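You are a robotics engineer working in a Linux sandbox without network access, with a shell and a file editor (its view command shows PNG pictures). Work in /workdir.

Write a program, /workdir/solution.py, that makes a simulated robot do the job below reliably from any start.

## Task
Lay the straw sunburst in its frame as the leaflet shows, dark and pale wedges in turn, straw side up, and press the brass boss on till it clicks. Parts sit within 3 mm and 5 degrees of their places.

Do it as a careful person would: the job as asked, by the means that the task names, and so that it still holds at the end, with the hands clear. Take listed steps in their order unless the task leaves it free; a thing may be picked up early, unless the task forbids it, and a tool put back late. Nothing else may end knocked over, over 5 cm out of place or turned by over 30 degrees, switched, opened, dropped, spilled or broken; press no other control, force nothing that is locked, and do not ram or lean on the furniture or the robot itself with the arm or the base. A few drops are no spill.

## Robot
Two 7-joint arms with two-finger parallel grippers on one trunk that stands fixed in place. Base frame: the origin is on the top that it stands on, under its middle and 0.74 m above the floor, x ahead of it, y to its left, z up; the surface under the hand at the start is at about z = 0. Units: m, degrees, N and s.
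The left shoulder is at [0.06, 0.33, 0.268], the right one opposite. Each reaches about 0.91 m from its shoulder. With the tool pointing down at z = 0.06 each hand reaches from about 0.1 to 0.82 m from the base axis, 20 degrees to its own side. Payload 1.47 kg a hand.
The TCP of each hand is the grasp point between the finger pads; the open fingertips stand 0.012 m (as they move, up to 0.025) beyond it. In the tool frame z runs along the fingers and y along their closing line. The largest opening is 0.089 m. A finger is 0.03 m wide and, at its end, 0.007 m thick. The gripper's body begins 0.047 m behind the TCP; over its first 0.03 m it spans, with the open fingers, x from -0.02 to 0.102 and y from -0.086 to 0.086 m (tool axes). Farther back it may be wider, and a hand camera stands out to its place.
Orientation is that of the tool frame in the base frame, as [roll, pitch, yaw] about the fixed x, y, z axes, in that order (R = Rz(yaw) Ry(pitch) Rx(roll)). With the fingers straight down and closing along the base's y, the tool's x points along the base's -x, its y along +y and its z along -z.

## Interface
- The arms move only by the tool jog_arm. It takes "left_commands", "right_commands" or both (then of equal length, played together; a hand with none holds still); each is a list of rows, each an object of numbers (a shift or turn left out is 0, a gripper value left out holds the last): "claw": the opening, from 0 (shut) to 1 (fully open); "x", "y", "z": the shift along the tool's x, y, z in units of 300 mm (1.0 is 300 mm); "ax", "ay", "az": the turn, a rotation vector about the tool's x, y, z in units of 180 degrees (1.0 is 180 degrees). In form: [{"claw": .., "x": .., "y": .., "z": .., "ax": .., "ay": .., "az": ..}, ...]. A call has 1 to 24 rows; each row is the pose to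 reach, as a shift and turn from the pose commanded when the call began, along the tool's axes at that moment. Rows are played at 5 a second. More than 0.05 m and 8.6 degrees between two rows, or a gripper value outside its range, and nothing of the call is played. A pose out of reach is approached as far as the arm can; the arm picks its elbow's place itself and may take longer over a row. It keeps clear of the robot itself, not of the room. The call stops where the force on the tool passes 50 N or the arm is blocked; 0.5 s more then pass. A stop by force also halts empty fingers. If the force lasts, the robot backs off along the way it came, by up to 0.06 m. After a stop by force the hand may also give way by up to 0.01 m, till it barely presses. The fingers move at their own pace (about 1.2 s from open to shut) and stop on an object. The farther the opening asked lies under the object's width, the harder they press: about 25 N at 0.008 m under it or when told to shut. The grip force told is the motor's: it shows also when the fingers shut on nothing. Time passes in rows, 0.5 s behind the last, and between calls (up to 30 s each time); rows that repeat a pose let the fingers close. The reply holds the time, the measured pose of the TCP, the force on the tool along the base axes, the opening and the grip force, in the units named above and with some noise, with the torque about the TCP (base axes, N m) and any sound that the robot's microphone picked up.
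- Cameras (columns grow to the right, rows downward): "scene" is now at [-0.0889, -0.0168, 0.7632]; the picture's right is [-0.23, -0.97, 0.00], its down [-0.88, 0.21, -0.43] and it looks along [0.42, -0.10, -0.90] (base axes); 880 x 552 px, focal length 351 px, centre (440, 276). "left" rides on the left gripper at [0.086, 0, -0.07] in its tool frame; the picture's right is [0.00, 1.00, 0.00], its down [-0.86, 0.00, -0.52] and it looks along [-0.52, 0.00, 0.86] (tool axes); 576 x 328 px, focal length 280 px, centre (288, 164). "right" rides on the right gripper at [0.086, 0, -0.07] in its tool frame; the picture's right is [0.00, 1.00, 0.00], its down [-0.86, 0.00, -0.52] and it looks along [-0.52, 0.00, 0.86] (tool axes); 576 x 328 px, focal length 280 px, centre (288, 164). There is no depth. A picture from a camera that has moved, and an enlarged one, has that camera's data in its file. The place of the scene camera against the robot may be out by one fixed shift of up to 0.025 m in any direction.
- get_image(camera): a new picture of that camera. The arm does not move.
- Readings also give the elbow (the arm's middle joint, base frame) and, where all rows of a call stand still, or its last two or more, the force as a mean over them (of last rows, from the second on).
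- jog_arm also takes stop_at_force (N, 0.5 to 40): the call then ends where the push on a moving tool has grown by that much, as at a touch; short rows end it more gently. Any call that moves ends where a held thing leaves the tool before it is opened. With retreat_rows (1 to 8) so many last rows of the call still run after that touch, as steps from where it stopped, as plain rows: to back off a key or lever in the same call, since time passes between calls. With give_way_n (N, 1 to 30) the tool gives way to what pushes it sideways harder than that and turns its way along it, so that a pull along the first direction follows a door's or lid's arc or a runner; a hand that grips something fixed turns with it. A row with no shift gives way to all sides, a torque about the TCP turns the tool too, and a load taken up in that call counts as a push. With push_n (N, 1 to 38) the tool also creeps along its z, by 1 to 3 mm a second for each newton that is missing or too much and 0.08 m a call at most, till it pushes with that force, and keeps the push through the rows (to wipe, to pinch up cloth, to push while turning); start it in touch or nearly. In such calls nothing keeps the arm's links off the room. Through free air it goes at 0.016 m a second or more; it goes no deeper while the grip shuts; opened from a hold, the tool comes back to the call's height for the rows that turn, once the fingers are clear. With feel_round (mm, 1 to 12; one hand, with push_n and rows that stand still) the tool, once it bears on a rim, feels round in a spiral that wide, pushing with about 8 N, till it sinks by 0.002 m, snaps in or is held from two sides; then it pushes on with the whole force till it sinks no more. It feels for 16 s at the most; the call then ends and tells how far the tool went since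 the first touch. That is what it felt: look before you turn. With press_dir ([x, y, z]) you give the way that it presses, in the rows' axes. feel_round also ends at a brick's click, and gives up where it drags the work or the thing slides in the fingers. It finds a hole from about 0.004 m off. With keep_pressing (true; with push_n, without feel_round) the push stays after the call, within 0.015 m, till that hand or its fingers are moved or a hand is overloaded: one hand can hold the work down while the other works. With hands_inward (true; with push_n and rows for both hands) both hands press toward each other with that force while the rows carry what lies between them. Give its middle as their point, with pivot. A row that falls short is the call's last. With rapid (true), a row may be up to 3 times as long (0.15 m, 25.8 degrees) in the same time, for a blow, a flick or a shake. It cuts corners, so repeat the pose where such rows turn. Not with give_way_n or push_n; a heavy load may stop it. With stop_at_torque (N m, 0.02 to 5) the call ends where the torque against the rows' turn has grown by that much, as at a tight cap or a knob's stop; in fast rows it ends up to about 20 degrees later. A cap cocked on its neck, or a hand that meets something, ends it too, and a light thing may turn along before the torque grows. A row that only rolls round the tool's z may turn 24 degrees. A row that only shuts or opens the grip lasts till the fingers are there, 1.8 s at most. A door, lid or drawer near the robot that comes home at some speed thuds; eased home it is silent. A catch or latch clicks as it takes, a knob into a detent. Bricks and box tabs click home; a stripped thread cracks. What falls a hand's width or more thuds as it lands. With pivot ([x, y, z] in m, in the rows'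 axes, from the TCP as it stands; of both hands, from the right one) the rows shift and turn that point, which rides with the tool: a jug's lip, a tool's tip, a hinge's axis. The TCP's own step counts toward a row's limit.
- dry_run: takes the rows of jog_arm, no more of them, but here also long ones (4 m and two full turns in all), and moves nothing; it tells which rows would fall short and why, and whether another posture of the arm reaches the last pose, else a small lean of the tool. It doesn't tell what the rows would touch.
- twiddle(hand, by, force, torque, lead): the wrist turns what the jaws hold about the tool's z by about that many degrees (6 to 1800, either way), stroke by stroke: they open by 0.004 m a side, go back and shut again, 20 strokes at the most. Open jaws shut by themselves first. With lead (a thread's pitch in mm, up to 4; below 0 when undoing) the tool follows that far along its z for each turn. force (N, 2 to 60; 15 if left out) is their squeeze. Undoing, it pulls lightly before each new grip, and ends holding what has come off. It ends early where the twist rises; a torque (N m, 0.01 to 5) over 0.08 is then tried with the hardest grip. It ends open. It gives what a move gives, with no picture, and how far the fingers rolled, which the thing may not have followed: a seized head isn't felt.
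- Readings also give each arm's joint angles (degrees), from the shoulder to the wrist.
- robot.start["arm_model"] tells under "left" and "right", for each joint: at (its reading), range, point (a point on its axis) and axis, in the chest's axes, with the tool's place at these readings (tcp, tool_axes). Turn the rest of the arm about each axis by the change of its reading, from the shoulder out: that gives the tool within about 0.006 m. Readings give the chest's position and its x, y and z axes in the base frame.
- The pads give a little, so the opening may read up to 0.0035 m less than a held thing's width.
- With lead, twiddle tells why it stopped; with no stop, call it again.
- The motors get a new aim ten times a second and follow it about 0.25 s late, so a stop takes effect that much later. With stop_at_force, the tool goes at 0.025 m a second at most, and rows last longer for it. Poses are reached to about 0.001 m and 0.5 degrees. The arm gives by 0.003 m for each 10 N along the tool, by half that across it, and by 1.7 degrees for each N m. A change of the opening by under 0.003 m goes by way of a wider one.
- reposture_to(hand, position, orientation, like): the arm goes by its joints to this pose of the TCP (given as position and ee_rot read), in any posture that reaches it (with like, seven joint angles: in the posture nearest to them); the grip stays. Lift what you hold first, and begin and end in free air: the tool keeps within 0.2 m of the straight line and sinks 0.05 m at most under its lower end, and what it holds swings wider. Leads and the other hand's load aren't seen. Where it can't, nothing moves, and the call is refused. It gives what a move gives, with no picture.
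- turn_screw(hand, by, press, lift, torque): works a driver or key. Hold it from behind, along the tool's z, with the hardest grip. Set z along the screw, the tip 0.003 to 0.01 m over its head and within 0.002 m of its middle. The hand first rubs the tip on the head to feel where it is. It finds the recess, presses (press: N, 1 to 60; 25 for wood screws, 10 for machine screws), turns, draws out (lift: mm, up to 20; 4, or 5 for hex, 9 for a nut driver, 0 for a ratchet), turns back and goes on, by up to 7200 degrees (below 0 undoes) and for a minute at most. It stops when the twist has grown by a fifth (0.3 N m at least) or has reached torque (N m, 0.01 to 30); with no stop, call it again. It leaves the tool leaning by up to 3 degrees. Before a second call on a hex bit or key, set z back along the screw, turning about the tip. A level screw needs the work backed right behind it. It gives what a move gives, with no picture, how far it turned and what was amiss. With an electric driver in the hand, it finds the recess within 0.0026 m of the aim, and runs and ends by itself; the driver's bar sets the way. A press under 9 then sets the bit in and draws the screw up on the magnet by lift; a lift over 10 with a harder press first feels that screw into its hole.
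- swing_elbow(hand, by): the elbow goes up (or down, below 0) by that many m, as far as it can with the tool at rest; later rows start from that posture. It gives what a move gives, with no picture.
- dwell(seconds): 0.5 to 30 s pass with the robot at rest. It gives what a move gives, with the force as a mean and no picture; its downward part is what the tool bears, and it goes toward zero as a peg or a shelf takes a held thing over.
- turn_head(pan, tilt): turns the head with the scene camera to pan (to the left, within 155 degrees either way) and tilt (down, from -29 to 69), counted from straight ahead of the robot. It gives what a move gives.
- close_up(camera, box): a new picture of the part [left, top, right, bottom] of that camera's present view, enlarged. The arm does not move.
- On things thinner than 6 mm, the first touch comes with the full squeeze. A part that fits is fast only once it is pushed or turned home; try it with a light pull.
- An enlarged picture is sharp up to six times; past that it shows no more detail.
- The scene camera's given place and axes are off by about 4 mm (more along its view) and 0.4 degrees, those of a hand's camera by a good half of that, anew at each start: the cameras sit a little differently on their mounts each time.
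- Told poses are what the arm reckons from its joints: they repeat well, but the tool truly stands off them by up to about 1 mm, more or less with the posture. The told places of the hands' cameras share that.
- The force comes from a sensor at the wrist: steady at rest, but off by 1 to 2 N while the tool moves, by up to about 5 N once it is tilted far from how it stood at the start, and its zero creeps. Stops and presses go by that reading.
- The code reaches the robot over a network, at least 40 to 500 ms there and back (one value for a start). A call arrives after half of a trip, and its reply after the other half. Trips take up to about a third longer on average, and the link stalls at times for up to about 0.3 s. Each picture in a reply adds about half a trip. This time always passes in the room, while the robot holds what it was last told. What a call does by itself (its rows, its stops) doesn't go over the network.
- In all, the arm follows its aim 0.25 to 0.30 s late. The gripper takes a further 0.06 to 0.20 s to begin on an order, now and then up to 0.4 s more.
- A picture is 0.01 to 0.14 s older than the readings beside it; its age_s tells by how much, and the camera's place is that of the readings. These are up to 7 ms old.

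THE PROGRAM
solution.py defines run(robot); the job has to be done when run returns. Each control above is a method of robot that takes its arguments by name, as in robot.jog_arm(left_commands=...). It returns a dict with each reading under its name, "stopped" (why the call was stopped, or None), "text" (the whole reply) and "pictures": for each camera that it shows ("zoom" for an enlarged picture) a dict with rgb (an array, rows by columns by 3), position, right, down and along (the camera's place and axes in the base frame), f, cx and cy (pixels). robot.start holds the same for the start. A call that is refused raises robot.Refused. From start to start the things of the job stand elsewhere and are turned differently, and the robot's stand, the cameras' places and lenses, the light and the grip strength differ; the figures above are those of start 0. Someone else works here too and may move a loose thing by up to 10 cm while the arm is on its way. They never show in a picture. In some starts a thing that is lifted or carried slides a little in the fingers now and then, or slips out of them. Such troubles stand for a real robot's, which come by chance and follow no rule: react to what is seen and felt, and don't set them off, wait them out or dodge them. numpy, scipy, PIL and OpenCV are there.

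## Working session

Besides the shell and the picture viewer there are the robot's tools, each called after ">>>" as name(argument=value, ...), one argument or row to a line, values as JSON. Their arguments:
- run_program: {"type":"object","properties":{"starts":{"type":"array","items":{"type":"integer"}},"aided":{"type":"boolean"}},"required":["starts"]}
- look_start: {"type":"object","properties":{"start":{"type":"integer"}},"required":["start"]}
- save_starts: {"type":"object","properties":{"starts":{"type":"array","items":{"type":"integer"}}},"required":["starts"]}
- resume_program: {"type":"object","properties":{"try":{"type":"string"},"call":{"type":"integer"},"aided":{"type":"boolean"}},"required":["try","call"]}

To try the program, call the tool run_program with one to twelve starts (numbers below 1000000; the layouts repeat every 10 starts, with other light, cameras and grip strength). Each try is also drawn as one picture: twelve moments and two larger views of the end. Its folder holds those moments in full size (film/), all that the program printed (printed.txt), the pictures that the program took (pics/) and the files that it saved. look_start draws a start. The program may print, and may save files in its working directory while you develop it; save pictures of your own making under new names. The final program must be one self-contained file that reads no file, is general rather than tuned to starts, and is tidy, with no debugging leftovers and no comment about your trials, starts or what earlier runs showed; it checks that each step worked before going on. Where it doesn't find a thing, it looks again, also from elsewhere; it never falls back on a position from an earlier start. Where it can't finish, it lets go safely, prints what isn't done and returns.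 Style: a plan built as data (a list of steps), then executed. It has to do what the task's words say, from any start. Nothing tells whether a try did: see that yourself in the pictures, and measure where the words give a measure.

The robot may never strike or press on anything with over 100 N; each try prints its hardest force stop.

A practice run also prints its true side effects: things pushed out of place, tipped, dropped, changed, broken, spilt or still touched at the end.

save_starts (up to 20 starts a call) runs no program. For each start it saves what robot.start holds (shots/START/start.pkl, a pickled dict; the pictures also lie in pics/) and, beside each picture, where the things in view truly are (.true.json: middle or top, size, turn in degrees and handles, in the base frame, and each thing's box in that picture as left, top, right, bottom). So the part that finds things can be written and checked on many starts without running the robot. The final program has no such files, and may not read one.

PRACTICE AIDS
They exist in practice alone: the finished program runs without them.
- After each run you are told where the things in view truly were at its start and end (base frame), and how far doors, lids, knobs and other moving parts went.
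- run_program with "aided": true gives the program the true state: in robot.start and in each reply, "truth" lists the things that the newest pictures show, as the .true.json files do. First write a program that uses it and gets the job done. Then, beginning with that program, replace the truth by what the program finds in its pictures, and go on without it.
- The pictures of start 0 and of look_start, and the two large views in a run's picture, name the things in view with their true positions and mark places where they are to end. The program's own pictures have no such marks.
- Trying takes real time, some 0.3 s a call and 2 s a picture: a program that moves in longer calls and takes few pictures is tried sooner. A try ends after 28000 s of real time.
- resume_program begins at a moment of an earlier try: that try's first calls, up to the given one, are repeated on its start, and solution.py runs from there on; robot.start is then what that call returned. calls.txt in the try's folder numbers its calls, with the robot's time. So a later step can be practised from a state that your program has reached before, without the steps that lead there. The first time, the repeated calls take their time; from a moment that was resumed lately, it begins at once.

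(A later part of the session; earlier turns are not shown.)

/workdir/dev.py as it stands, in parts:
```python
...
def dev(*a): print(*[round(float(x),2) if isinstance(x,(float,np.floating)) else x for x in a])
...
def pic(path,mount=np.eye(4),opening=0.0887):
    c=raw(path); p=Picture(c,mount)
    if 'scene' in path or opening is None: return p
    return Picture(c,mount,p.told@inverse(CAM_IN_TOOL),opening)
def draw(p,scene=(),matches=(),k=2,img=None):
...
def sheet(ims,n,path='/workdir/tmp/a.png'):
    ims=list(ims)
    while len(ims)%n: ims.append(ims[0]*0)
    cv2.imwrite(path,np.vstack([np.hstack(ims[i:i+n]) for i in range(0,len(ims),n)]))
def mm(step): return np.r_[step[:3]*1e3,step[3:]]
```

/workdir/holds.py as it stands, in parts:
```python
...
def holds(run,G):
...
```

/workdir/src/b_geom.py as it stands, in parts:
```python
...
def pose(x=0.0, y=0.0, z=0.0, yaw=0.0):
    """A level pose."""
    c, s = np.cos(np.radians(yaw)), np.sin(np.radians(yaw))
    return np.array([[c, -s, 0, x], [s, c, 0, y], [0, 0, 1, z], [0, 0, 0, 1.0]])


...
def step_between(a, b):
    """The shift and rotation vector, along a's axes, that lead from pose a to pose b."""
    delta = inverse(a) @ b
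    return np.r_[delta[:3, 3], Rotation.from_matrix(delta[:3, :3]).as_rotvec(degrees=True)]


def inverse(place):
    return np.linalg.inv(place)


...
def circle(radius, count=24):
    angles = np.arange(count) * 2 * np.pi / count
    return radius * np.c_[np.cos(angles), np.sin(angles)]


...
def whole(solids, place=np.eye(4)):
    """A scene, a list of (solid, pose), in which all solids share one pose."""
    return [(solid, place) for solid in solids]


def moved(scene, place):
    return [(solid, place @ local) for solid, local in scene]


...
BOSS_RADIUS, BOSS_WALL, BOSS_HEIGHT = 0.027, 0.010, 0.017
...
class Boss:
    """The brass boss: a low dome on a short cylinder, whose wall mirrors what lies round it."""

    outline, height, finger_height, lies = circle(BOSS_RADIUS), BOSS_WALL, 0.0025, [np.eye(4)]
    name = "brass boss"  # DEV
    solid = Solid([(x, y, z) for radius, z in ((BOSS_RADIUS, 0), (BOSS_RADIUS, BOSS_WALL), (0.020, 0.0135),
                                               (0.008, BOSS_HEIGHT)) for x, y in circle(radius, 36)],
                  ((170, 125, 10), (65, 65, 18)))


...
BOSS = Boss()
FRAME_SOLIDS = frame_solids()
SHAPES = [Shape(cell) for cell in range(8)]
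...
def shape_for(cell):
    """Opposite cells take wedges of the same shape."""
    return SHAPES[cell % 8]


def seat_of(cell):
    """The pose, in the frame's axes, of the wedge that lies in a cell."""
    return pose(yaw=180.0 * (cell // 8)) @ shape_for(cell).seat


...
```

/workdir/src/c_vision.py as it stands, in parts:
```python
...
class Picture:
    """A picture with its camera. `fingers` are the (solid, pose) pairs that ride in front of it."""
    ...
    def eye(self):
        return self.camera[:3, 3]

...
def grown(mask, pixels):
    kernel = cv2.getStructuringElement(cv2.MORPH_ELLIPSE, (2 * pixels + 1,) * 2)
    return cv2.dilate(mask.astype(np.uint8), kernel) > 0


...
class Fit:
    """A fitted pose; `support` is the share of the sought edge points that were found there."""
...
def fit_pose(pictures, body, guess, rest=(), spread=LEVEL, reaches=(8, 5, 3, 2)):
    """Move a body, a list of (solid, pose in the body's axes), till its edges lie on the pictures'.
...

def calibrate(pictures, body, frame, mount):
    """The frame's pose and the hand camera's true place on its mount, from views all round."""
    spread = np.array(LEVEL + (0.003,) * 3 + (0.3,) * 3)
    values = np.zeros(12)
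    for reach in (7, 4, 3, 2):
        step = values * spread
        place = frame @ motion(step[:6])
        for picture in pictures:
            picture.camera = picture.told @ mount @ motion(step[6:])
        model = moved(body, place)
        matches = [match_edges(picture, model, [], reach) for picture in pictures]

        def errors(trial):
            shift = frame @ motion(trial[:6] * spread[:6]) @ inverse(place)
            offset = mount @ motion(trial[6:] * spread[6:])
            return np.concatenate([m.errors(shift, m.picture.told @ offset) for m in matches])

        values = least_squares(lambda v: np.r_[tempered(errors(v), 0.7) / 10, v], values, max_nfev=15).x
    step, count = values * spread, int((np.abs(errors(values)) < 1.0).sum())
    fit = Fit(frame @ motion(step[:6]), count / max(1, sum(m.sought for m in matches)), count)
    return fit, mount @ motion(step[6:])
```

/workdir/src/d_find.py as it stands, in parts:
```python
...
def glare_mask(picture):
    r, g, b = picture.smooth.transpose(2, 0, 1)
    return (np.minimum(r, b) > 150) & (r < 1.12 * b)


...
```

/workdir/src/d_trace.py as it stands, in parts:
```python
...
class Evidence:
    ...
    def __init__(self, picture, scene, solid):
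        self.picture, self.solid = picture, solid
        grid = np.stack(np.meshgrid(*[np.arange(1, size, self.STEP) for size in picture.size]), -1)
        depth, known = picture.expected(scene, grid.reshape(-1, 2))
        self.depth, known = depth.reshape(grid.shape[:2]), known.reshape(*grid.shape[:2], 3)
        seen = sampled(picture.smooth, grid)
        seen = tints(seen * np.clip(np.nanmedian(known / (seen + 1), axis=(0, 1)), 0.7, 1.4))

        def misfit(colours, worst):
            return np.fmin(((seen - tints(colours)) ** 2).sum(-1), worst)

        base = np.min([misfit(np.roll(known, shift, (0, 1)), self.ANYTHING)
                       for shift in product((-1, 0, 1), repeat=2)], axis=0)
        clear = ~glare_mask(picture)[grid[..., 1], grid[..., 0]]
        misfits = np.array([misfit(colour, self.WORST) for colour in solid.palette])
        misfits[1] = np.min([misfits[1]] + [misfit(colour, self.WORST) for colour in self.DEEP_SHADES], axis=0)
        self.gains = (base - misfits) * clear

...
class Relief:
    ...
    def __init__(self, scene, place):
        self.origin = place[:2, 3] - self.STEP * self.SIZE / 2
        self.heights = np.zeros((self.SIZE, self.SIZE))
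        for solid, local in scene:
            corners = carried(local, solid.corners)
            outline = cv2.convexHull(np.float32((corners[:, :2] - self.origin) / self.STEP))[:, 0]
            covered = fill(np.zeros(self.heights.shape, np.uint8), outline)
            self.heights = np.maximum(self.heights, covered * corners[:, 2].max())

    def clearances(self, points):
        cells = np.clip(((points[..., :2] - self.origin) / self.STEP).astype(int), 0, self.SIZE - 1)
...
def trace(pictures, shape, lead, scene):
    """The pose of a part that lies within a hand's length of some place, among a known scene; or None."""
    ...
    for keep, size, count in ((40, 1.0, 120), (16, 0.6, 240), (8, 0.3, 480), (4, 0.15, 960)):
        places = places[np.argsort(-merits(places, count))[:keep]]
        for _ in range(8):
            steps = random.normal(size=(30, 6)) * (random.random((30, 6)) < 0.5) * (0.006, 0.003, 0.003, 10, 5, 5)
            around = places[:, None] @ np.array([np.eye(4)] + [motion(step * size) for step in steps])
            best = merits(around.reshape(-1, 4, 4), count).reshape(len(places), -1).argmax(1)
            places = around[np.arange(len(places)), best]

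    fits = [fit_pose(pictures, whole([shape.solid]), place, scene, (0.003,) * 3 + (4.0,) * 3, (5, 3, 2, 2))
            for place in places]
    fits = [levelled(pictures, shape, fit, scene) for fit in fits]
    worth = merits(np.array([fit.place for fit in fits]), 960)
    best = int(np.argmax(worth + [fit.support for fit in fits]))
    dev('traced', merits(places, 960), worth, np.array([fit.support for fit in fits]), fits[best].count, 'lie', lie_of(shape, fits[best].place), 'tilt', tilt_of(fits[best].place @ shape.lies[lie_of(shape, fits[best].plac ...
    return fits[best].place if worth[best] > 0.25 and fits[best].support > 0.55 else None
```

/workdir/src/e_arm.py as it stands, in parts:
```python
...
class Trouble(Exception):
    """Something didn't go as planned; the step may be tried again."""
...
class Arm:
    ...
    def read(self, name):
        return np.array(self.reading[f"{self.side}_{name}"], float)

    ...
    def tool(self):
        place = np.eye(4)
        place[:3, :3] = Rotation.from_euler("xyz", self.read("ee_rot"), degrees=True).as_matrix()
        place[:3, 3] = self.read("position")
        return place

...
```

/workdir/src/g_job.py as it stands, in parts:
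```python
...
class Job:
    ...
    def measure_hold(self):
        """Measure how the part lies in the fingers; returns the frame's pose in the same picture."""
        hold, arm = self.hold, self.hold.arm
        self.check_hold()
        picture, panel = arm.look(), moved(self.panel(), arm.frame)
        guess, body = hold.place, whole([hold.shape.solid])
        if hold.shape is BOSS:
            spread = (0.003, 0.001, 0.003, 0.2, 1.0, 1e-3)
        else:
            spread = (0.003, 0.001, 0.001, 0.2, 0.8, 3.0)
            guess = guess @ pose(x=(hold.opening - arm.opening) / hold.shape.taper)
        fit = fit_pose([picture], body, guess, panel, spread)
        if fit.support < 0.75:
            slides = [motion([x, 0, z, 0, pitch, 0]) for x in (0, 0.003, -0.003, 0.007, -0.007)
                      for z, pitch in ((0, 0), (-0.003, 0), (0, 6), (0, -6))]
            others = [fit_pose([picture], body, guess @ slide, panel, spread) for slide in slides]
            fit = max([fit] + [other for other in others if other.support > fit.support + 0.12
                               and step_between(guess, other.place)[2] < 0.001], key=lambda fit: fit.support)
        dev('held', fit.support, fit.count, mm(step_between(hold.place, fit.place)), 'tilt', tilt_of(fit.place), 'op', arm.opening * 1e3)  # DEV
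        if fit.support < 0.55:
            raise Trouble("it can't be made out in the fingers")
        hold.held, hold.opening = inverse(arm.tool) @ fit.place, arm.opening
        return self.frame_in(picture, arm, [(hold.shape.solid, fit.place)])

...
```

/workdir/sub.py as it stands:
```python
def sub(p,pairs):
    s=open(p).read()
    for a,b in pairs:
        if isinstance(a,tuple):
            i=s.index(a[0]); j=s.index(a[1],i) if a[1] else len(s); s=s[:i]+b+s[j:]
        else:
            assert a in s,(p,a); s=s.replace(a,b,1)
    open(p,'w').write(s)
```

```bash
cd /workdir && grep -v -E '\] (stock|frame|fit )' runs/017_start3/log.txt | grep -n "" | grep -B8 -A42 -m1 "TROUBLE" | cut -c1-200
```

```text
32:[166s #95 w244] chosen lay 1.5 (180, 0) grip [-15.    -1.85 -29.25] open 12.0 twist 9.08
33:[175s #101 w253] gripped 28.39 28.4 [ 0.19 -0.5  -0.45  0.1  -0.3  -0.22] [-52.1 -15.3 -33.6 170.8 -21.1  23.8  23. ]
34:[188s #106 w275] held 0.76 52 [ 0.53 -0.5  -0.2   0.   -0.27  0.37] tilt 0.07 op 28.4
35:[192s #111 w283] held 0.82 46 [ 1.28  1.29 -1.43 -0.   -0.69 -0.22] tilt 0.76 op 28.4
36:[195s #115 w290] held 0.77 44 [-3.33 -0.66  0.46  0.01 -0.2   0.19] tilt 0.57 op 28.4
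37:[198s #119 w296] held 0.89 49 [ 0.49  0.65  1.63  0.01 -1.05  0.27] tilt 0.96 op 28.4
38:[203s #123 w305] down 7.9 [ 0.65  0.45 -7.89 -0.29 -0.02 -0.28] [  55.     0.7  -37.1  151.3    4.    29.3 -135.8]
39:[204s #125 w310] held 0.8 48 [ 2.04 -1.28 -1.34  0.04 -5.35 -0.87] tilt 5.26 op 28.4
40:[204s #125 w310] TROUBLE it has slid too far in the fingers
41:[207s #128 w316] aside [400.    40.     0.    -0.     0.   111.93]
42:[218s #132 w334] put down -1.01
43:[222s #135 w338] part dark wedge 7 [511.   93.    0.    0.    0.   14.5] 2.02
44:[222s #135 w338] choices right lay 18
45:[222s #136 w338] chosen lay 0.0 (0, 0) grip [-15.    -1.85 -29.25] open 12.0 twist 29.49
46:[225s #138 w342] choices right lay 18
47:[225s #139 w343] chosen lay 0.0 (0, 0) grip [-15.    -1.85 -29.25] open 12.0 twist 30.91
48:[234s #145 w353] gripped 28.39 28.8 [ 0.62 -0.75 -0.05  0.1   0.2  -0.24] [ 52.9  41.1 -10.7  93.    9.7  46.5  24.8]
49:[238s #148 w361] held 0.86 121 [-0.04 -0.08 -0.53 -0.05  0.96  0.26] tilt 0.88 op 28.8
50:[242s #153 w371] held 0.73 109 [ 0.64  0.23  0.   -0.01 -0.98  0.14] tilt 1.54 op 28.8
51:[246s #157 w378] held 0.73 109 [-0.34 -0.03  0.24 -0.01 -0.22  0.01] tilt 0.36 op 28.8
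52:[252s #160 w391] down 0.52 [ 0.07 -0.24 -0.52  0.2  -0.05 -0.22] [ 44.9   1.6 -26.2 152.8   2.2  25.6  46.4]
53:[256s #164 w398] seated 15 0.87 78 [-0.68  0.34 -0.   -0.   -0.    0.19]
54:[256s #164 w398] off seat 15 [0.74 0.47 0.  ]
55:[256s #164 w398] ===== 13
56:[256s #164 w398] part dark wedge 5 [ 608.88 -538.17    0.      0.      0.     68.5 ] 2.04
57:[256s #164 w398] choices right lay 14
58:[256s #165 w399] chosen lay 1.5 (180, 0) grip [-15.     1.28 -28.99] open 12.0 twist 89.27
59:[262s #168 w408] choices right lay 14
60:[262s #169 w409] chosen lay 1.5 (180, 0) grip [-15.     1.28 -28.99] open 12.0 twist 89.35
61:[269s #173 w417] gripped 32.93 32.8 [ 0.58  0.35  0.59 -0.2   0.   -0.27] [  9.5  45.4 -38.7  97.   35.2  50.7  67.5]
62:[281s #178 w442] held 0.97 93 [-0.67 -0.76  0.27  0.04  0.36 -0.2 ] tilt 0.48 op 32.8
63:[286s #183 w452] held 1.0 96 [ 0.25  0.04  0.49 -0.01  0.12 -0.21] tilt 0.19 op 32.8
64:[292s #187 w462] down 0.28 [-0.12 -0.08 -0.28 -0.18 -0.13 -0.29] [   4.5   -2.9    6.9  158.4   -0.2   24.  -101.9]
65:[296s #191 w467] seated 13 0.99 199 [-0.74  0.03  0.   -0.   -0.    0.25]
66:[296s #191 w467] off seat 13 [0.85 0.29 0.  ]
67:[296s #191 w467] ===== 11
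68:[296s #191 w467] part dark wedge 3 [193.  171.    0.    0.    0.   22.5] 1.33
69:[296s #191 w467] choices left lay 20
70:[305s #195 w479] chosen lay 1.61 (0, 0) grip [-15.    -1.28 -28.99] open 12.0 twist -76.52
71:[308s #197 w483] choices left lay 20
72:[308s #198 w484] chosen lay 1.62 (0, 0) grip [-15.    -1.28 -28.99] open 12.0 twist -75.96
73:[314s #203 w490]   >> jog_arm left hand out of reach, approached as far as the arm can: row 2 (row 2: the arm would meet the robot's body; short by 0.006 m and 0.0 degrees)
74:[314s #203 w490] TROUBLE the fingers met something on the way down
75:[323s #213 w507] case 1 dark wedge 3
76:[323s #213 w510] traced [1.22 1.24 1.25 1.24] [1.13 1.13 1.13 1.13] [0.89 0.89 0.89 0.88] 334 lie 0 tilt 0.0 [193.26 171.31   0.  ] 22.13
77:[323s #213 w510] off seat 11 [445.49 342.25   9.  ]
78:[323s #213 w510] part dark wedge 3 [193.26 171.31   0.     0.    -0.    22.13] 1.0
79:[323s #213 w510] choices left lay 20
80:[323s #214 w515] chosen lay 2.01 (0, 0) grip [-11.    -1.27 -28.89] open 12.0 twist -74.94
81:[337s #221 w529]   >> jog_arm left hand out of reach, approached as far as the arm can: row 2 (row 2: the arm would meet the robot's body; short by 0.003 m and 0.0 degrees)
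82:[337s #221 w529] TROUBLE the fingers met something on the way down
```

```bash
cd /workdir && cat > t16.py <<'E'
from dev import *
def load(path):
    st=pickle.load(open(path,'rb')); P=[]
    for d in st['pictures']:
        C=d['camera']; rgb=cv2.imdecode(d['jpg'],1)
        data=dict(rgb=rgb,f=d['f'],cx=d['centre'][0],cy=d['centre'][1],right=C[:3,0],down=C[:3,1],along=C[:3,2],position=C[:3,3])
        P.append(Picture(data,np.eye(4),d['tool'],0.0887))
    by={s.name:s for s in SHAPES+[BOSS]}; sh=by[st['shape']]; F=st['arms'][st['side']][1]
    panel=moved(whole(FRAME_SOLIDS)+[(shape_for(c).solid,p) for c,p in st['laid'].items()],F)
    scene=panel+[(by[n].solid,p) for n,p,d in st['loose']]
    return st,P,sh,F,panel,scene
if __name__=='__main__':
    ims=[]
    for path in sys.argv[1:]:
        st,P,sh,F,panel,scene=load(path); print(path,sh.name,mm(step_between(np.eye(4),st['lead'])))
        T=trace(P,sh,st['lead'],scene)
        ims+=[draw(p,[(sh.solid,T if T is not None else st['lead'])],k=1) for p in (P*3)[:3]]
    sheet(ims,3)
E
export OMP_NUM_THREADS=1; python t16.py runs/017_start4/case_01.pkl runs/017_start1/case_01.pkl runs/017_start2/case_0*.pkl
```

```text
runs/017_start4/case_01.pkl dark wedge 7 [ 408.61 -125.98    7.22   -0.15   -0.43  -30.18]
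traced [0.45 0.44 0.42 0.43] [0.08 0.09 0.11 0.08] [0.83 0.84 0.86 0.82] 242 lie 0 tilt 0.38 [ 410.44 -125.16    9.29] -30.14
runs/017_start1/case_01.pkl pale wedge 6 [240.36 -68.63   9.    -0.    -0.   130.35]
traced [1.31 1.32 1.31 1.31] [1.28 1.27 1.28 1.28] [0.94 0.94 0.95 0.95] 269 lie 0 tilt 1.15 [240.   -68.61   8.73] 130.43
runs/017_start2/case_01.pkl dark wedge 1 [ 233.83 -389.24   42.21    0.45   -0.03   47.19]
traced [0.83 0.84 0.8  0.04] [ 0.71  0.71  0.71 -0.06] [0.99 0.99 0.99 0.2 ] 363 lie 0 tilt 0.0 [ 239.78 -388.13   -0.  ] 56.75
runs/017_start2/case_02.pkl dark wedge 5 [ 362.1  -210.38   40.97   -0.11    0.22  -73.91]
traced [0.49 0.48 0.49 0.48] [0.32 0.31 0.32 0.29] [0.81 0.8  0.8  0.82] 223 lie 0 tilt 4.87 [310.22 -90.68  15.17] -88.08
runs/017_start2/case_03.pkl dark wedge 5 [310.45 -90.56  46.26   3.65   3.9  -87.83]
traced [1.18 1.21 1.22 1.2 ] [0.98 0.97 0.96 0.98] [0.83 0.83 0.83 0.83] 383 lie 0 tilt 4.09 [315.61 -88.86  15.53] -94.09
```

View /workdir/tmp/a.png

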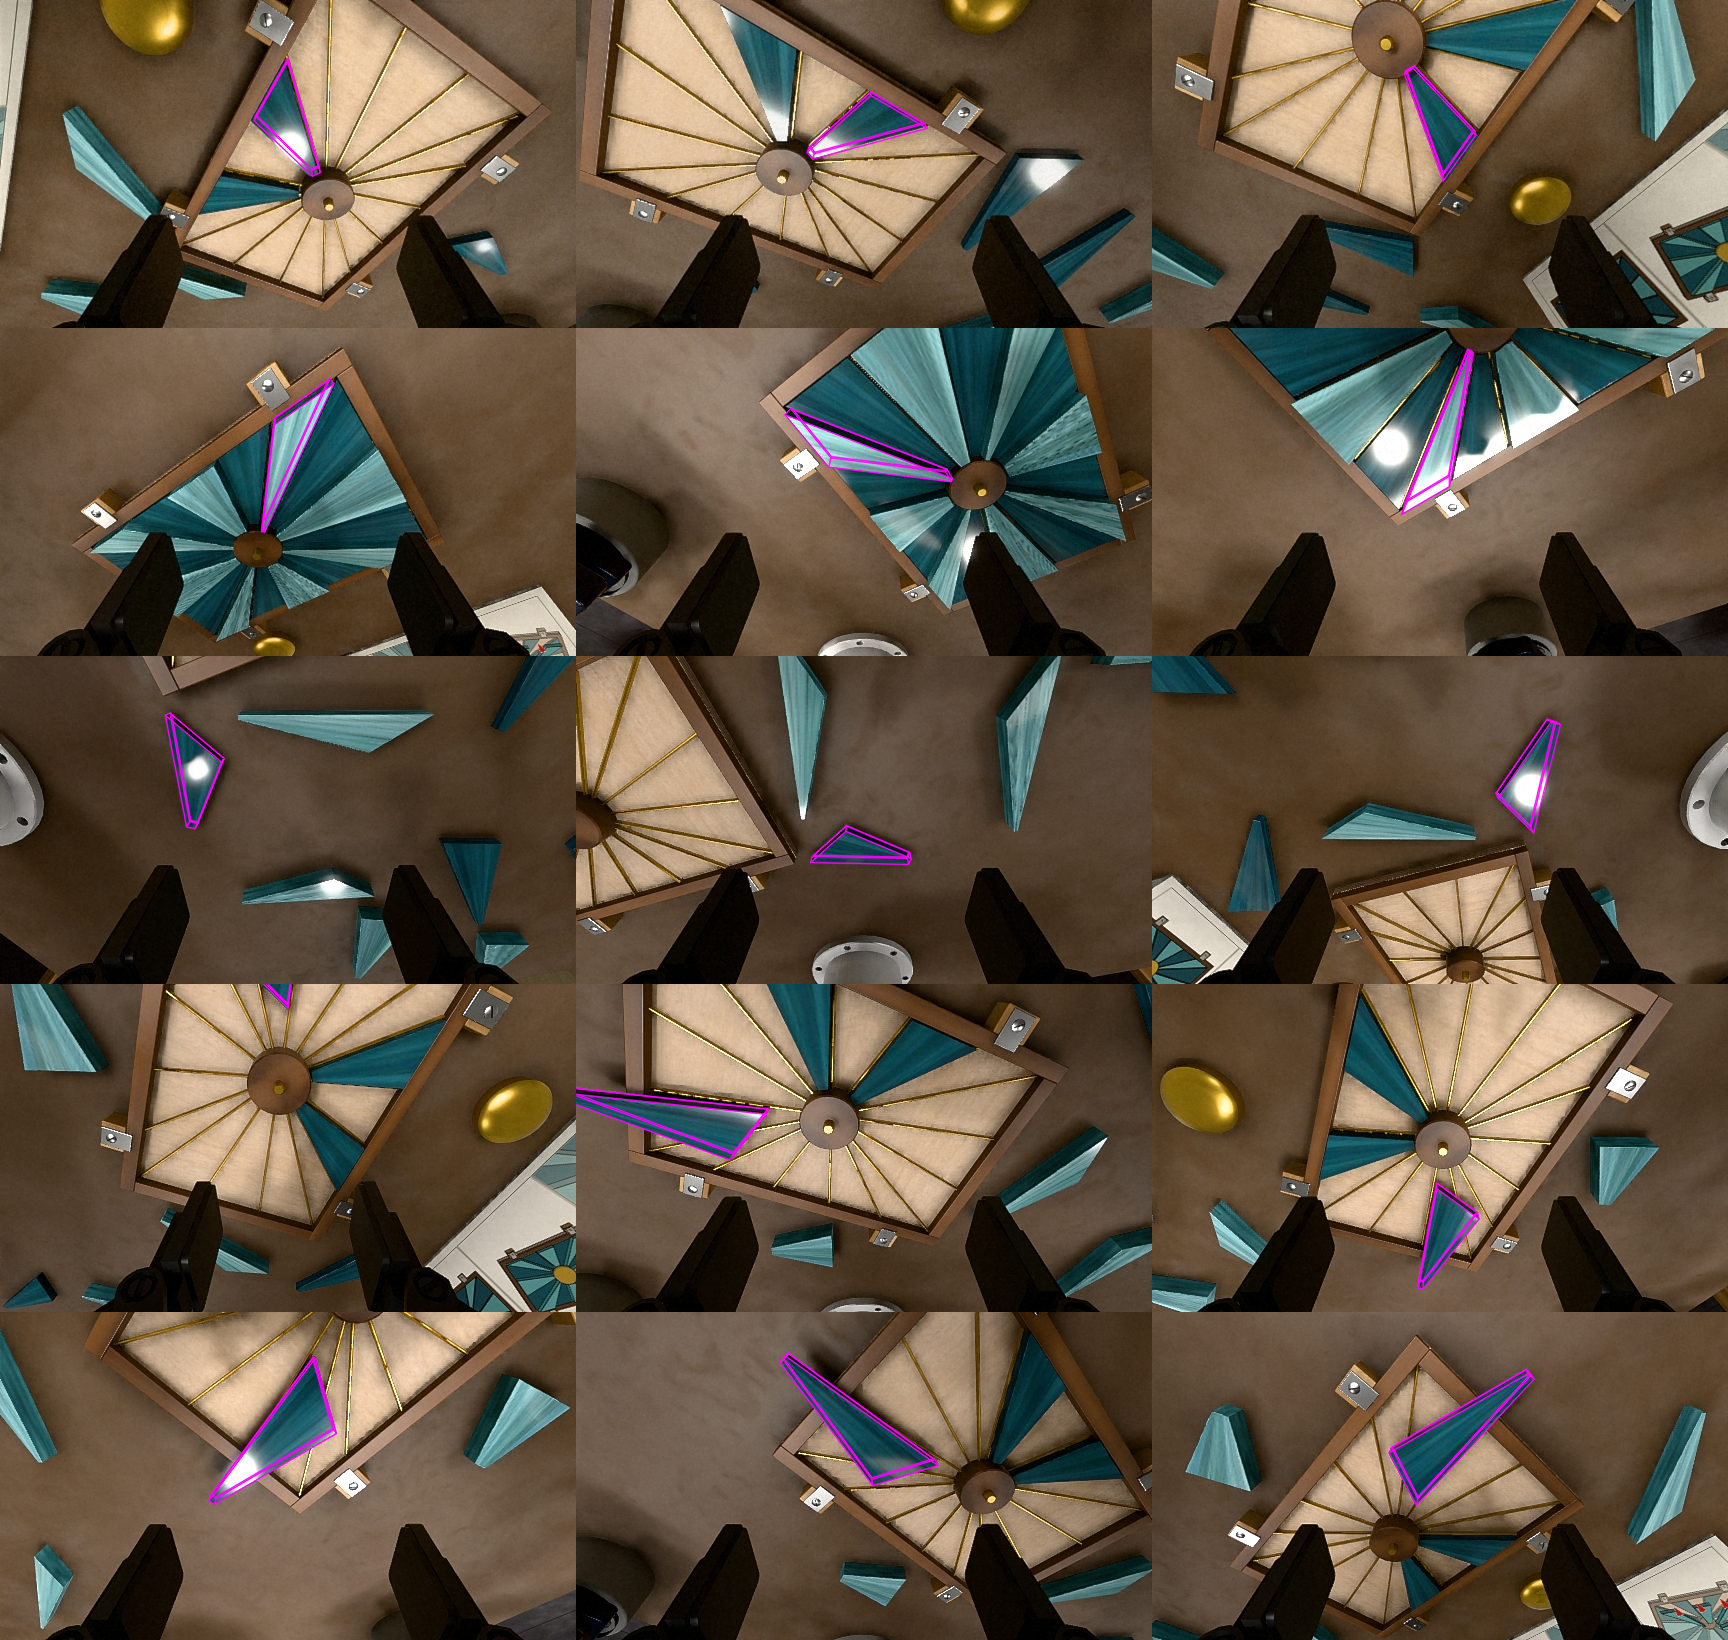

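```bash
cd /workdir && export OMP_NUM_THREADS=1 && python - <<'E'
from sub import sub
sub('src/d_trace.py',[
("""            self.heights = np.maximum(self.heights, covered * corners[:, 2].max())
""","""            self.heights = np.maximum(self.heights, covered * corners[:, 2].max())
        self.heights = cv2.erode(self.heights, np.ones((3, 3), np.uint8))
"""),
("clear = ~glare_mask(picture)[grid[..., 1], grid[..., 0]]","clear = ~grown(glare_mask(picture), 8)[grid[..., 1], grid[..., 0]]"),
("""    fits = [fit_pose(pictures, whole([shape.solid]), place, scene, (0.003,) * 3 + (4.0,) * 3, (5, 3, 2, 2))
            for place in places]""","""    fits = [fit_pose(pictures, whole([shape.solid]), place, scene, (0.003,) * 3 + (4.0,) * 3, (5, 3, 2, 2))
            for place in [*places, lead]]"""),
])
E
cat > t17.py <<'E'
from t16 import *
for path in sorted(glob.glob('runs/017*/case_*.pkl')):
    st,P,sh,F,panel,scene=load(path); print('==',path,sh.name)
    T=trace(P,sh,st['lead'],scene)
    if T is None: continue
    print('   neg (known):',end=' '); trace(P,sh,st['lead'],scene+[(sh.solid,T)])
    if sh is not BOSS:
        o=SHAPES[(SHAPES.index(sh)+2)%8]; print('   neg (other %s):'%o.name,end=' '); trace(P,o,st['lead'],scene)
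E
timeout 570 python t17.py 2>&1 | cut -c1-200
```

```text
== runs/017_start1/case_01.pkl pale wedge 6
traced [0.53 0.55 0.5  0.45] [0.55 0.55 0.53 0.55 0.55] [0.94 0.94 0.95 0.94 0.94] 289 lie 0 tilt 1.54 [239.9  -68.71   8.69] 130.42
   neg (known): traced [-0.12 -0.13 -0.13 -0.14] [-0.18 -0.15 -0.18 -0.18 -3.76] [0.01 0.01 0.01 0.01 0.94] 3 lie 1 tilt 0.0 [178.74  25.34  18.  ] -36.74
   neg (other pale wedge 0): traced [-0.08 -0.06 -0.08 -0.08] [-0.08 -0.09 -0.08 -0.25 -1.33] [0.   0.01 0.01 0.   0.17] 1 lie 1 tilt 19.24 [189.08  21.6   22.32] -69.6
== runs/017_start2/case_01.pkl dark wedge 1
traced [1.22 1.24 1.23 1.2 ] [  1.15   1.15   1.15   1.15 -10.92] [0.99 0.99 0.99 0.99 0.05] 363 lie 0 tilt 0.0 [ 239.78 -388.13   -0.  ] 56.75
   neg (known): traced [0.11 0.04 0.05 0.04] [  0.06   0.02   0.03  -0.01 -10.11] [0.2  0.08 0.15 0.07 0.08] 16 lie 1 tilt 0.0 [  59.91 -361.51   10.  ] 175.99
   neg (other dark wedge 3): traced [0.05 0.05 0.   0.  ] [  0.     0.01  -0.    -0.   -10.9 ] [0.19 0.24 0.   0.   0.05] 16 lie 1 tilt 0.0 [  29.88 -361.26   10.  ] 170.49
== runs/017_start2/case_02.pkl dark wedge 5
traced [0.61 0.62 0.61 0.61] [ 0.43  0.44  0.43  0.43 -6.9 ] [0.79 0.8  0.79 0.8  0.08] 222 lie 0 tilt 4.9 [310.21 -90.63  15.12] -88.09
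   neg (known): traced [-0.32 -0.33 -0.34 -0.34] [-0.32 -0.33 -0.34 -0.34 -6.97] [0.   0.   0.   0.   0.09] 0 lie 2 tilt 29.81 [ 263.25 -353.69   18.44] 4.67
   neg (other dark wedge 7): traced [0.8  0.78 0.8  0.76] [ 0.58  0.22  0.59  0.42 -6.47] [0.41 0.39 0.49 0.4  0.09] 82 lie 0 tilt 13.47 [314.35 -87.69  13.65] 114.78
== runs/017_start2/case_03.pkl dark wedge 5
traced [1.41 1.4  1.39 1.41] [ 1.24  1.23  1.23  1.24 -6.78] [0.81 0.83 0.81 0.83 0.12] 387 lie 0 tilt 4.08 [315.62 -88.83  15.55] -94.08
   neg (known): traced [-0.31 -0.5  -0.54 -0.55] [-0.37 -0.56 -0.56 -0.54 -5.37] [0.33 0.43 0.31 0.44 0.18] 13 lie 1 tilt 40.61 [ 340.78 -233.44   26.1 ] -17.79
   neg (other dark wedge 7): traced [1.97 1.98 1.96 1.9 ] [ 1.58  1.57  1.52  1.47 -6.46] [0.38 0.38 0.39 0.4  0.1 ] 129 lie 0 tilt 7.44 [320.32 -95.63  14.44] 109.24
== runs/017_start3/case_01.pkl dark wedge 3
traced [1.59 1.59 1.58 1.6 ] [1.51 1.51 1.51 1.51 1.51] [0.95 0.95 0.95 0.95 0.95] 445 lie 0 tilt 0.0 [193.48 171.13   0.  ] 22.12
   neg (known): traced [0. 0. 0. 0.] [ 0.    0.   -0.01  0.   -3.36] [0.   0.   0.   0.   0.95] 0 lie 1 tilt 0.0 [ -2.38 140.09  10.  ] -174.71
   neg (other dark wedge 5): traced [0.87 0.89 0.88 0.89] [0.77 0.77 0.77 0.77 0.76] [0.71 0.71 0.71 0.71 0.71] 324 lie 0 tilt 0.0 [192.28 173.45   0.  ] 22.14
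== runs/017_start3/case_02.pkl dark wedge 3
traced [1.57 1.55 1.58 1.55] [1.51 1.51 1.51 1.51 1.51] [0.95 0.95 0.95 0.95 0.95] 445 lie 0 tilt 0.0 [193.62 171.14   0.  ] 22.08
   neg (known): traced [0. 0. 0. 0.] [ 0.    0.    0.    0.   -3.36] [0.   0.   0.   0.   0.95] 0 lie 1 tilt 0.0 [274.54 390.86  10.  ] 89.58
   neg (other dark wedge 5): traced [0.86 0.88 0.87 0.84] [0.77 0.77 0.77 0.77 0.77] [0.73 0.73 0.72 0.72 0.73] 329 lie 0 tilt 0.0 [192.65 173.51   0.  ] 22.11
== runs/017_start3/case_03.pkl dark wedge 3
traced [1.53 1.53 1.53 1.5 ] [1.43 1.43 1.43 1.43 1.43] [0.96 0.96 0.96 0.96 0.96] 449 lie 0 tilt 0.0 [193.62 170.92  -0.  ] 22.13
   neg (known): traced [0. 0. 0. 0.] [ 0.    0.    0.    0.   -3.35] [0.   0.   0.   0.   0.96] 0 lie 1 tilt 0.0 [275.03 388.62  10.  ] 90.77
   neg (other dark wedge 5): traced [0.83 0.84 0.82 0.83] [0.73 0.73 0.74 0.72 0.73] [0.72 0.72 0.72 0.72 0.72] 327 lie 0 tilt 0.0 [192.16 173.19   0.  ] 22.17
== runs/017_start3/case_04.pkl dark wedge 3
traced [1.56 1.58 1.56 1.58] [1.47 1.47 1.48 1.47 1.47] [0.94 0.94 0.95 0.94 0.94] 443 lie 0 tilt 0.0 [193.65 170.98   0.  ] 22.11
   neg (known): traced [ 0.    0.   -0.01 -0.1 ] [ 0.    0.   -0.   -0.1  -3.39] [0.   0.   0.   0.   0.94] 0 lie 1 tilt 0.0 [270.25 404.37  10.  ] 92.83
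   neg (other dark wedge 5): traced [0.84 0.85 0.85 0.84] [0.77 0.77 0.77 0.77 0.76] [0.71 0.71 0.71 0.71 0.71] 323 lie 0 tilt 0.0 [192.   173.19   0.  ] 22.14
== runs/017_start4/case_01.pkl dark wedge 7
traced [0.95 0.92 0.93 0.93] [0.79 0.76 0.78 0.79 0.79] [0.84 0.88 0.82 0.83 0.83] 247 lie 0 tilt 0.49 [ 410.46 -125.15    9.42] -30.18
   neg (known): traced [-0.09 -0.14 -0.16 -0.2 ] [-0.26 -2.15 -0.33 -0.2  -3.62] [0.29 0.07 0.16 0.   0.81] 28 lie 1 tilt 2.68 [343.35 -87.69  36.32] -15.95
   neg (other dark wedge 1): traced [ 0.16  0.18 -0.01 -0.05] [-0.21 -0.19 -0.17 -0.14 -0.71] [0.48 0.39 0.43 0.41 0.27] 129 lie 3 tilt 37.44 [ 411.81 -122.18   23.  ] 129.22
== runs/017_start5/case_01.pkl dark wedge 1
traced [1.47 1.45 1.45 1.46] [ 1.28  1.28  1.27  1.28 -8.18] [0.93 0.93 0.93 0.93 0.06] 174 lie 0 tilt 7.0 [371.35 -79.58  12.29] -172.32
   neg (known): traced [ 0.    0.   -0.06 -0.1 ] [-0.26 -0.07 -0.12 -0.24 -8.17] [0.16 0.08 0.11 0.09 0.06] 11 lie 1 tilt 13.34 [ 256.   -122.1    30.15] 103.31
   neg (other dark wedge 3): traced [ 0.26  0.2  -0.12 -0.14] [ 0.16  0.16 -0.25 -0.2  -8.54] [0.5  0.54 0.38 0.05 0.05] 78 lie 0 tilt 16.54 [370.7  -56.84  16.42] -101.41
== runs/017_start5/case_02.pkl pale wedge 4
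traced [1.84 1.85 1.83 1.84] [ 1.83  1.83  1.83  1.83 -7.31] [0.94 0.94 0.94 0.94 0.1 ] 437 lie 0 tilt 0.0 [261.91  37.6   -0.  ] -53.53
   neg (known): traced [-0.01 -0.18 -0.18 -0.24] [-0.01 -0.21 -0.18 -0.24 -5.95] [0.   0.   0.   0.   0.08] 0 lie 1 tilt 0.0 [ 41.83 -19.77  18.  ] -162.46
   neg (other pale wedge 6): traced [1.19 1.2  1.19 1.2 ] [ 1.16  1.16  1.17  1.13 -6.14] [0.4 0.4 0.4 0.5 0.1] 239 lie 0 tilt 0.0 [259.44  51.88  -0.  ] 145.84
== runs/017_start5/case_03.pkl brass boss
traced [0.84 0.87 0.85 0.83] [ 0.6   0.61  0.58  0.56 -1.21] [0.82 0.81 0.82 0.81 0.13] 203 lie 0 tilt 13.26 [ 366.09 -180.41   31.51] -63.83
   neg (known): traced [-0.01 -0.02 -0.02 -0.02] [-0.04 -0.04 -0.04 -0.04 -8.47] [0.   0.   0.   0.   0.22] 0 lie 0 tilt 0.0 [ 531.86 -254.91    0.  ] 161.96
```

```bash
cd /workdir && export OMP_NUM_THREADS=1 && python - <<'E'
from sub import sub
sub('src/d_trace.py',[
("grown(glare_mask(picture), 8)[grid","grown(glare_mask(picture), 4)[grid"),
("""    return fits[best].place if worth[best] > 0.25 and fits[best].support > 0.55 else None""",
"""    sure = worth[best] > 0.1 and fits[best].support > max(0.55, 0.85 - worth[best])
    return fits[best].place if sure else None"""),
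])
sub('src/b_geom.py',[
("""    outline, height, finger_height, lies = circle(BOSS_RADIUS), BOSS_WALL, 0.0025, [np.eye(4)]
""","""    outline, taper, height, finger_height, lies = circle(BOSS_RADIUS), np.inf, BOSS_WALL, 0.0025, [np.eye(4)]
"""),
])
sub('src/c_vision.py',[
("def calibrate(",'''def fit_held(picture, solid, guess, rest, has_slid):
    """The pose of a part in the fingers of the picture's hand.

    The pads keep a part square and at its height, and one picture hardly tells height from distance.
    So it is looked for along the pads, and let sink or tip only where that fits clearly better.
    """
    square, tipped = (0.003, 0.0003, 0.0001, 0.1, 0.1, 0.4), (0.003, 0.0005, 0.001, 0.2, 2.0, 0.6)
    axes = np.c_[picture.tool[:, :3], guess[:, 3]]
    local = inverse(axes) @ guess
    best = fit_pose([picture], [(solid, local)], axes, rest, square)
    for spread, margin in ((square, 0.05), (tipped, 0.10)):
        if best.support < (0.85 if has_slid else 0.7):
            fits = [fit_pose([picture], [(solid, local)], axes @ pose(x=x), rest, spread)
                    for x in (0.0, 0.003, -0.003, 0.007, -0.007)]
            better = [fit for fit in fits if fit.support > best.support + margin and fit.count > best.count]
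            best = max(better, key=lambda fit: fit.support, default=best)
    return Fit(best.place @ local, best.support, best.count)


def calibrate('''),
])
sub('src/g_job.py',[
(("        guess, body = hold.place, whole([hold.shape.solid])\n        if hold.shape is BOSS:","        dev('held'"),
"""        slide = (hold.opening - arm.opening) / hold.shape.taper
        fit = fit_held(picture, hold.shape.solid, hold.place @ pose(x=slide), panel, abs(slide) > 0.0012)
"""),
("""        if fit.support < 0.55:
            raise Trouble("it can't be made out""","""        if fit.support < 0.5:
            raise Trouble("it can't be made out"""),
])
E
cat > t18.py <<'E'
exec(open('dev.py').read())
from holds import holds
import sys
for run in sys.argv[1:]:
    for H in holds(run,globals())[:24]:
        if not H['pics'] or (run.endswith('017_start4') and H['call']>220): continue
        side=int('left' in H['pics'][0][0]); mount,F,_=H['arms'][side]; sh=H['shape']
        panel=moved(whole(FRAME_SOLIDS)+[(shape_for(c).solid,seat_of(c)) for c in H['laid']],F); rows=[]
        held,op0=H['held'],H['opening']; out=[]; odd=False
        for path,op,call in H['pics'][:4]:
            p=pic(path,mount,op); slide=(op0-op)/sh.taper
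            f=fit_held(p,sh.solid,p.tool@held@pose(x=slide),panel,abs(slide)>0.0012)
            new=inverse(p.tool)@f.place; st=mm(step_between(held,new)); held,op0=new,op
            odd|=f.support<0.75 or np.abs(st[:3]).max()>1.0 or abs(st[4])>.4
            out.append(f"   #{call} sup {f.support:.2f} n {f.count} slide {slide*1e3:.1f} {st}")
        if odd: print(run,H['cell'],sh.name,H['heading'],H['downs'],H['seated'] and H['seated'][1]); print('\n'.join(out))
E
timeout 570 python t18.py 017_start{1,2,3,4,5} 2>&1 | cut -c1-200
```

```text
017_start1 15 dark wedge 7 0 [-0.09] [ 0.28 -0.65 -0.    0.   -0.   -0.91]
   #71 sup 0.84 n 123 slide 0.0 [-1.13  0.02  0.01 -0.01  0.02  0.03]
   #74 sup 0.95 n 118 slide 0.0 [ 0.05  0.02  0.03 -0.    0.01 -0.17]
017_start1 5 dark wedge 5 0 [2.53, 5.23, 0.7] [-0.13  0.23  0.   -0.   -0.    0.01]
   #259 sup 0.97 n 178 slide 0.0 [-1.01  0.23  0.03 -0.01  0.01  0.03]
   #264 sup 0.82 n 162 slide 0.0 [ 0.04  0.03  0.02 -0.01  0.01  0.02]
   #270 sup 0.99 n 189 slide 0.0 [ 0.   -0.01  0.01 -0.01  0.02  0.  ]
   #275 sup 0.80 n 157 slide 0.0 [ 0.01  0.01  0.01 -0.01  0.01  0.  ]
017_start1 boss brass boss 120 [] None
   #668 sup 0.80 n 83 slide 0.0 [ 0.5  -1.02  0.02 -0.04 -0.01  0.  ]
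   #672 sup 0.75 n 83 slide 0.0 [-0.04 -0.02  0.03 -0.04 -0.01 -0.  ]
   #678 sup 0.78 n 98 slide 0.0 [ 0.14 -0.1   0.02 -0.04 -0.01  0.  ]
017_start2 1 dark wedge 1 0 [-0.7] [-0.05  0.43 -0.    0.   -0.   -0.11]
   #94 sup 0.78 n 126 slide 0.0 [-0.8   0.04 -0.01  0.01  0.01 -0.14]
   #99 sup 0.64 n 106 slide 0.0 [-0.02 -0.01 -0.    0.   -0.   -0.01]
017_start2 15 dark wedge 7 0 [-0.06] [-0.91  0.21 -0.    0.   -0.   -0.07]
   #119 sup 0.88 n 128 slide 0.0 [-0.47 -0.01  0.01  0.    0.02  0.37]
   #123 sup 0.73 n 110 slide 0.0 [ 0.07 -0.14  0.01  0.    0.   -0.02]
017_start2 11 dark wedge 3 180 [-1.56] [-1.92  0.59  0.    0.   -0.   -0.11]
   #221 sup 0.87 n 73 slide 3.3 [ 4.11 -0.09  0.01 -0.    0.01 -0.03]
   #224 sup 0.95 n 80 slide 0.0 [ 0.17  0.04  0.   -0.    0.01  0.15]
   #228 sup 0.89 n 71 slide 0.0 [-0.84 -0.12 -0.   -0.    0.    0.15]
017_start2 9 dark wedge 1 180 [-1.24] [ 0.48  0.2  -0.   -0.    0.    0.43]
   #330 sup 0.93 n 114 slide 1.8 [ 2.46  0.06 -0.01 -0.    0.02 -0.26]
   #335 sup 0.83 n 104 slide 0.0 [-0.71 -0.35  0.03 -0.01 -0.01  0.14]
   #339 sup 0.88 n 113 slide 0.0 [ 0.58 -0.   -0.01 -0.01  0.03  0.28]
017_start2 3 dark wedge 3 0 [0.4] [ 0.42  0.18 -0.   -0.   -0.    0.06]
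   #360 sup 0.90 n 171 slide 3.3 [ 3.19  0.1   0.01 -0.01  0.06 -0.32]
   #365 sup 0.83 n 166 slide 0.0 [ 0.01 -0.    0.01 -0.    0.06 -0.02]
017_start2 4 pale wedge 4 0 [0.31] [-0.07  0.35  0.   -0.    0.    0.03]
   #566 sup 0.89 n 156 slide 2.8 [ 2.54 -0.09 -0.03 -0.    0.08 -0.03]
   #571 sup 0.88 n 159 slide 0.0 [-0.03 -0.03 -0.03 -0.    0.08 -0.01]
017_start2 boss brass boss 150 [] None
   #697 sup 0.82 n 85 slide 0.0 [ 1.87 -1.01 -0.39 -0.93 -1.58 -0.  ]
   #701 sup 0.82 n 84 slide 0.0 [-0.01  0.   -0.01 -0.    0.01  0.  ]
   #706 sup 0.77 n 92 slide 0.0 [-0.   -0.04 -0.   -0.01 -0.   -0.01]
017_start3 1 dark wedge 1 0 [-1.9] [ 0.37  0.44 -0.   -0.   -0.    0.5 ]
   #74 sup 0.81 n 120 slide 0.0 [-0.19 -0.14  0.    0.01  0.03 -0.07]
   #79 sup 0.71 n 109 slide 0.0 [-0.03 -0.05  0.01  0.01  0.01  0.12]
017_start3 11 dark wedge 3 0 [-0.26] [-0.04  0.28 -0.    0.   -0.    0.14]
   #278 sup 0.82 n 152 slide 0.0 [ 1.    0.01  0.04 -0.01  0.07 -0.17]
   #283 sup 0.73 n 140 slide 0.0 [ 0.05 -0.05  0.02 -0.01  0.04  0.01]
017_start3 5 dark wedge 5 180 [0.7] [ 0.39  0.39 -0.    0.    0.    0.32]
   #482 sup 0.70 n 69 slide 0.0 [-0.7   0.13  0.02 -0.01 -0.01 -0.33]
   #487 sup 0.89 n 88 slide 0.0 [ 0.39 -0.09  0.01  0.   -0.01  0.05]
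017_start3 boss brass boss 225 [] None
   #756 sup 0.81 n 83 slide 0.0 [ 0.54  0.12  0.04  0.03 -0.02 -0.  ]
   #760 sup 0.77 n 80 slide 0.0 [ 0.02 -0.05  0.04  0.03 -0.03 -0.  ]
   #766 sup 0.82 n 88 slide 0.0 [ 0.8   0.85 -0.03  0.87 -0.88 -0.01]
017_start4 1 dark wedge 1 0 [4.99, 4.28, 4.04] None
   #49 sup 0.85 n 122 slide 0.0 [ 0.16 -0.3   0.    0.01  0.02 -0.06]
   #54 sup 0.73 n 107 slide 0.0 [-0.07 -0.14 -0.01  0.01  0.   -0.16]
   #58 sup 0.76 n 108 slide 0.0 [-0.07  0.06 -0.03  0.01 -0.02  0.11]
   #61 sup 0.66 n 95 slide 0.0 [-0.19 -0.08 -0.03  0.   -0.03  0.03]
017_start4 1 dark wedge 1 0 [5.71, 4.52, 4.93] None
   #98 sup 0.85 n 150 slide 0.0 [-0.82 -0.16 -0.01 -0.    0.01 -0.46]
   #103 sup 0.64 n 114 slide 0.0 [-0.    0.01  0.   -0.   -0.   -0.07]
   #109 sup 0.80 n 140 slide 0.0 [-0.03  0.07 -0.03  0.   -0.03 -0.  ]
   #114 sup 0.58 n 102 slide 0.0 [-0.07  0.04 -0.03 -0.01 -0.05  0.12]
017_start4 1 dark wedge 1 0 [-1.36] [ 0.18  0.51 -0.    0.   -0.    0.02]
   #158 sup 0.92 n 138 slide 0.0 [-1.1   0.06 -0.01  0.    0.01 -0.38]
   #163 sup 0.79 n 123 slide 0.0 [ 0.11  0.06 -0.    0.   -0.01  0.2 ]
017_start4 15 dark wedge 7 0 [5.61, -1.75] [-0.54  0.55 -0.    0.   -0.    0.07]
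   #187 sup 0.87 n 126 slide 0.0 [ 0.06 -0.14 -0.01 -0.01  0.01  0.09]
   #192 sup 0.72 n 106 slide 0.0 [ 0.16 -0.16  0.01  0.    0.   -0.16]
   #197 sup 0.79 n 115 slide 0.0 [-0.34  0.16 -0.03 -0.   -0.02  0.16]
   #200 sup 0.68 n 102 slide 0.0 [ 0.12 -0.23 -0.02  0.   -0.04 -0.22]
017_start5 1 dark wedge 1 0 [-0.46] [ 0.53  0.09 -0.   -0.   -0.   -0.12]
   #49 sup 0.90 n 162 slide 0.0 [-0.84 -0.06  0.01  0.   -0.01  0.09]
   #54 sup 0.74 n 138 slide 0.0 [-0.03 -0.02 -0.   -0.01 -0.03 -0.04]
017_start5 15 dark wedge 7 180 [3.97, 6.5, 0.71] [ 0.21 -0.73  0.   -0.   -0.   -0.03]
   #79 sup 0.99 n 87 slide 0.9 [ 0.44  0.07  0.03  0.01 -0.03 -0.12]
   #83 sup 0.94 n 66 slide 0.0 [ 0.02 -0.01  0.    0.   -0.01 -0.01]
   #89 sup 0.72 n 56 slide 1.1 [-0.12 -0.15  0.    0.   -0.    0.2 ]
   #92 sup 0.77 n 54 slide 0.0 [ 1.59 -0.24  0.42  0.02 -4.22  0.32]
017_start5 7 dark wedge 7 0 [1.57] [-0.67  0.37 -0.    0.   -0.    0.07]
   #251 sup 0.99 n 147 slide 2.0 [ 1.79  0.02  0.01 -0.01  0.04 -0.45]
   #255 sup 0.89 n 135 slide 0.0 [ 0.22  0.05  0.01  0.01  0.02 -0.15]
017_start5 6 pale wedge 6 180 [9.49] None
   #653 sup 0.73 n 85 slide 0.0 [ 0.56 -0.15  0.   -0.   -0.   -0.1 ]
   #658 sup 0.75 n 87 slide 0.0 [-0.09  0.11 -0.01 -0.01  0.    0.  ]
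   #662 sup 0.76 n 90 slide 0.0 [-4.42  0.11  0.01 -0.   -0.   -0.43]
017_start5 6 pale wedge 6 0 [0.9] [-0.28  0.43  0.   -0.    0.    0.08]
   #684 sup 0.96 n 149 slide 3.6 [ 2.72 -0.01  0.01 -0.02  0.03 -0.26]
   #689 sup 0.92 n 159 slide 0.0 [ 0.03 -0.03  0.01 -0.02  0.04  0.05]
017_start5 8 pale wedge 0 0 [0.04] [ 0.66  0.14  0.    0.    0.   -0.31]
   #712 sup 1.00 n 123 slide 4.7 [ 3.77 -0.07 -0.69  0.06  3.59 -0.21]
   #717 sup 0.99 n 137 slide 0.0 [ 0.   -0.02 -0.01  0.01  0.01  0.01]
   #721 sup 0.99 n 135 slide 0.0 [-0.   -0.01 -0.01  0.01  0.01  0.02]
017_start5 boss brass boss 0 [] None
   #784 sup 0.79 n 83 slide 0.0 [ 2.95 -0.06 -0.33  0.05  1.74 -0.03]
   #788 sup 0.81 n 95 slide 0.0 [-0.02 -0.   -0.01  0.01  0.    0.  ]
   #792 sup 0.71 n 89 slide 0.0 [ 0.04 -0.    0.03  0.02  0.04 -0.01]
017_start5 boss brass boss 0 [] None
   #825 sup 0.77 n 79 slide 0.0 [-0.65 -0.06  0.31 -0.06  2.18  0.02]
   #829 sup 0.76 n 78 slide 0.0 [-0.03  0.05  0.   -0.01  0.02  0.  ]
   #833 sup 0.78 n 82 slide 0.0 [-0.38 -0.07  0.03  0.    0.05 -0.  ]
   #835 sup 0.70 n 77 slide 0.0 [-0.01 -0.01  0.05  0.    0.06 -0.  ]
```

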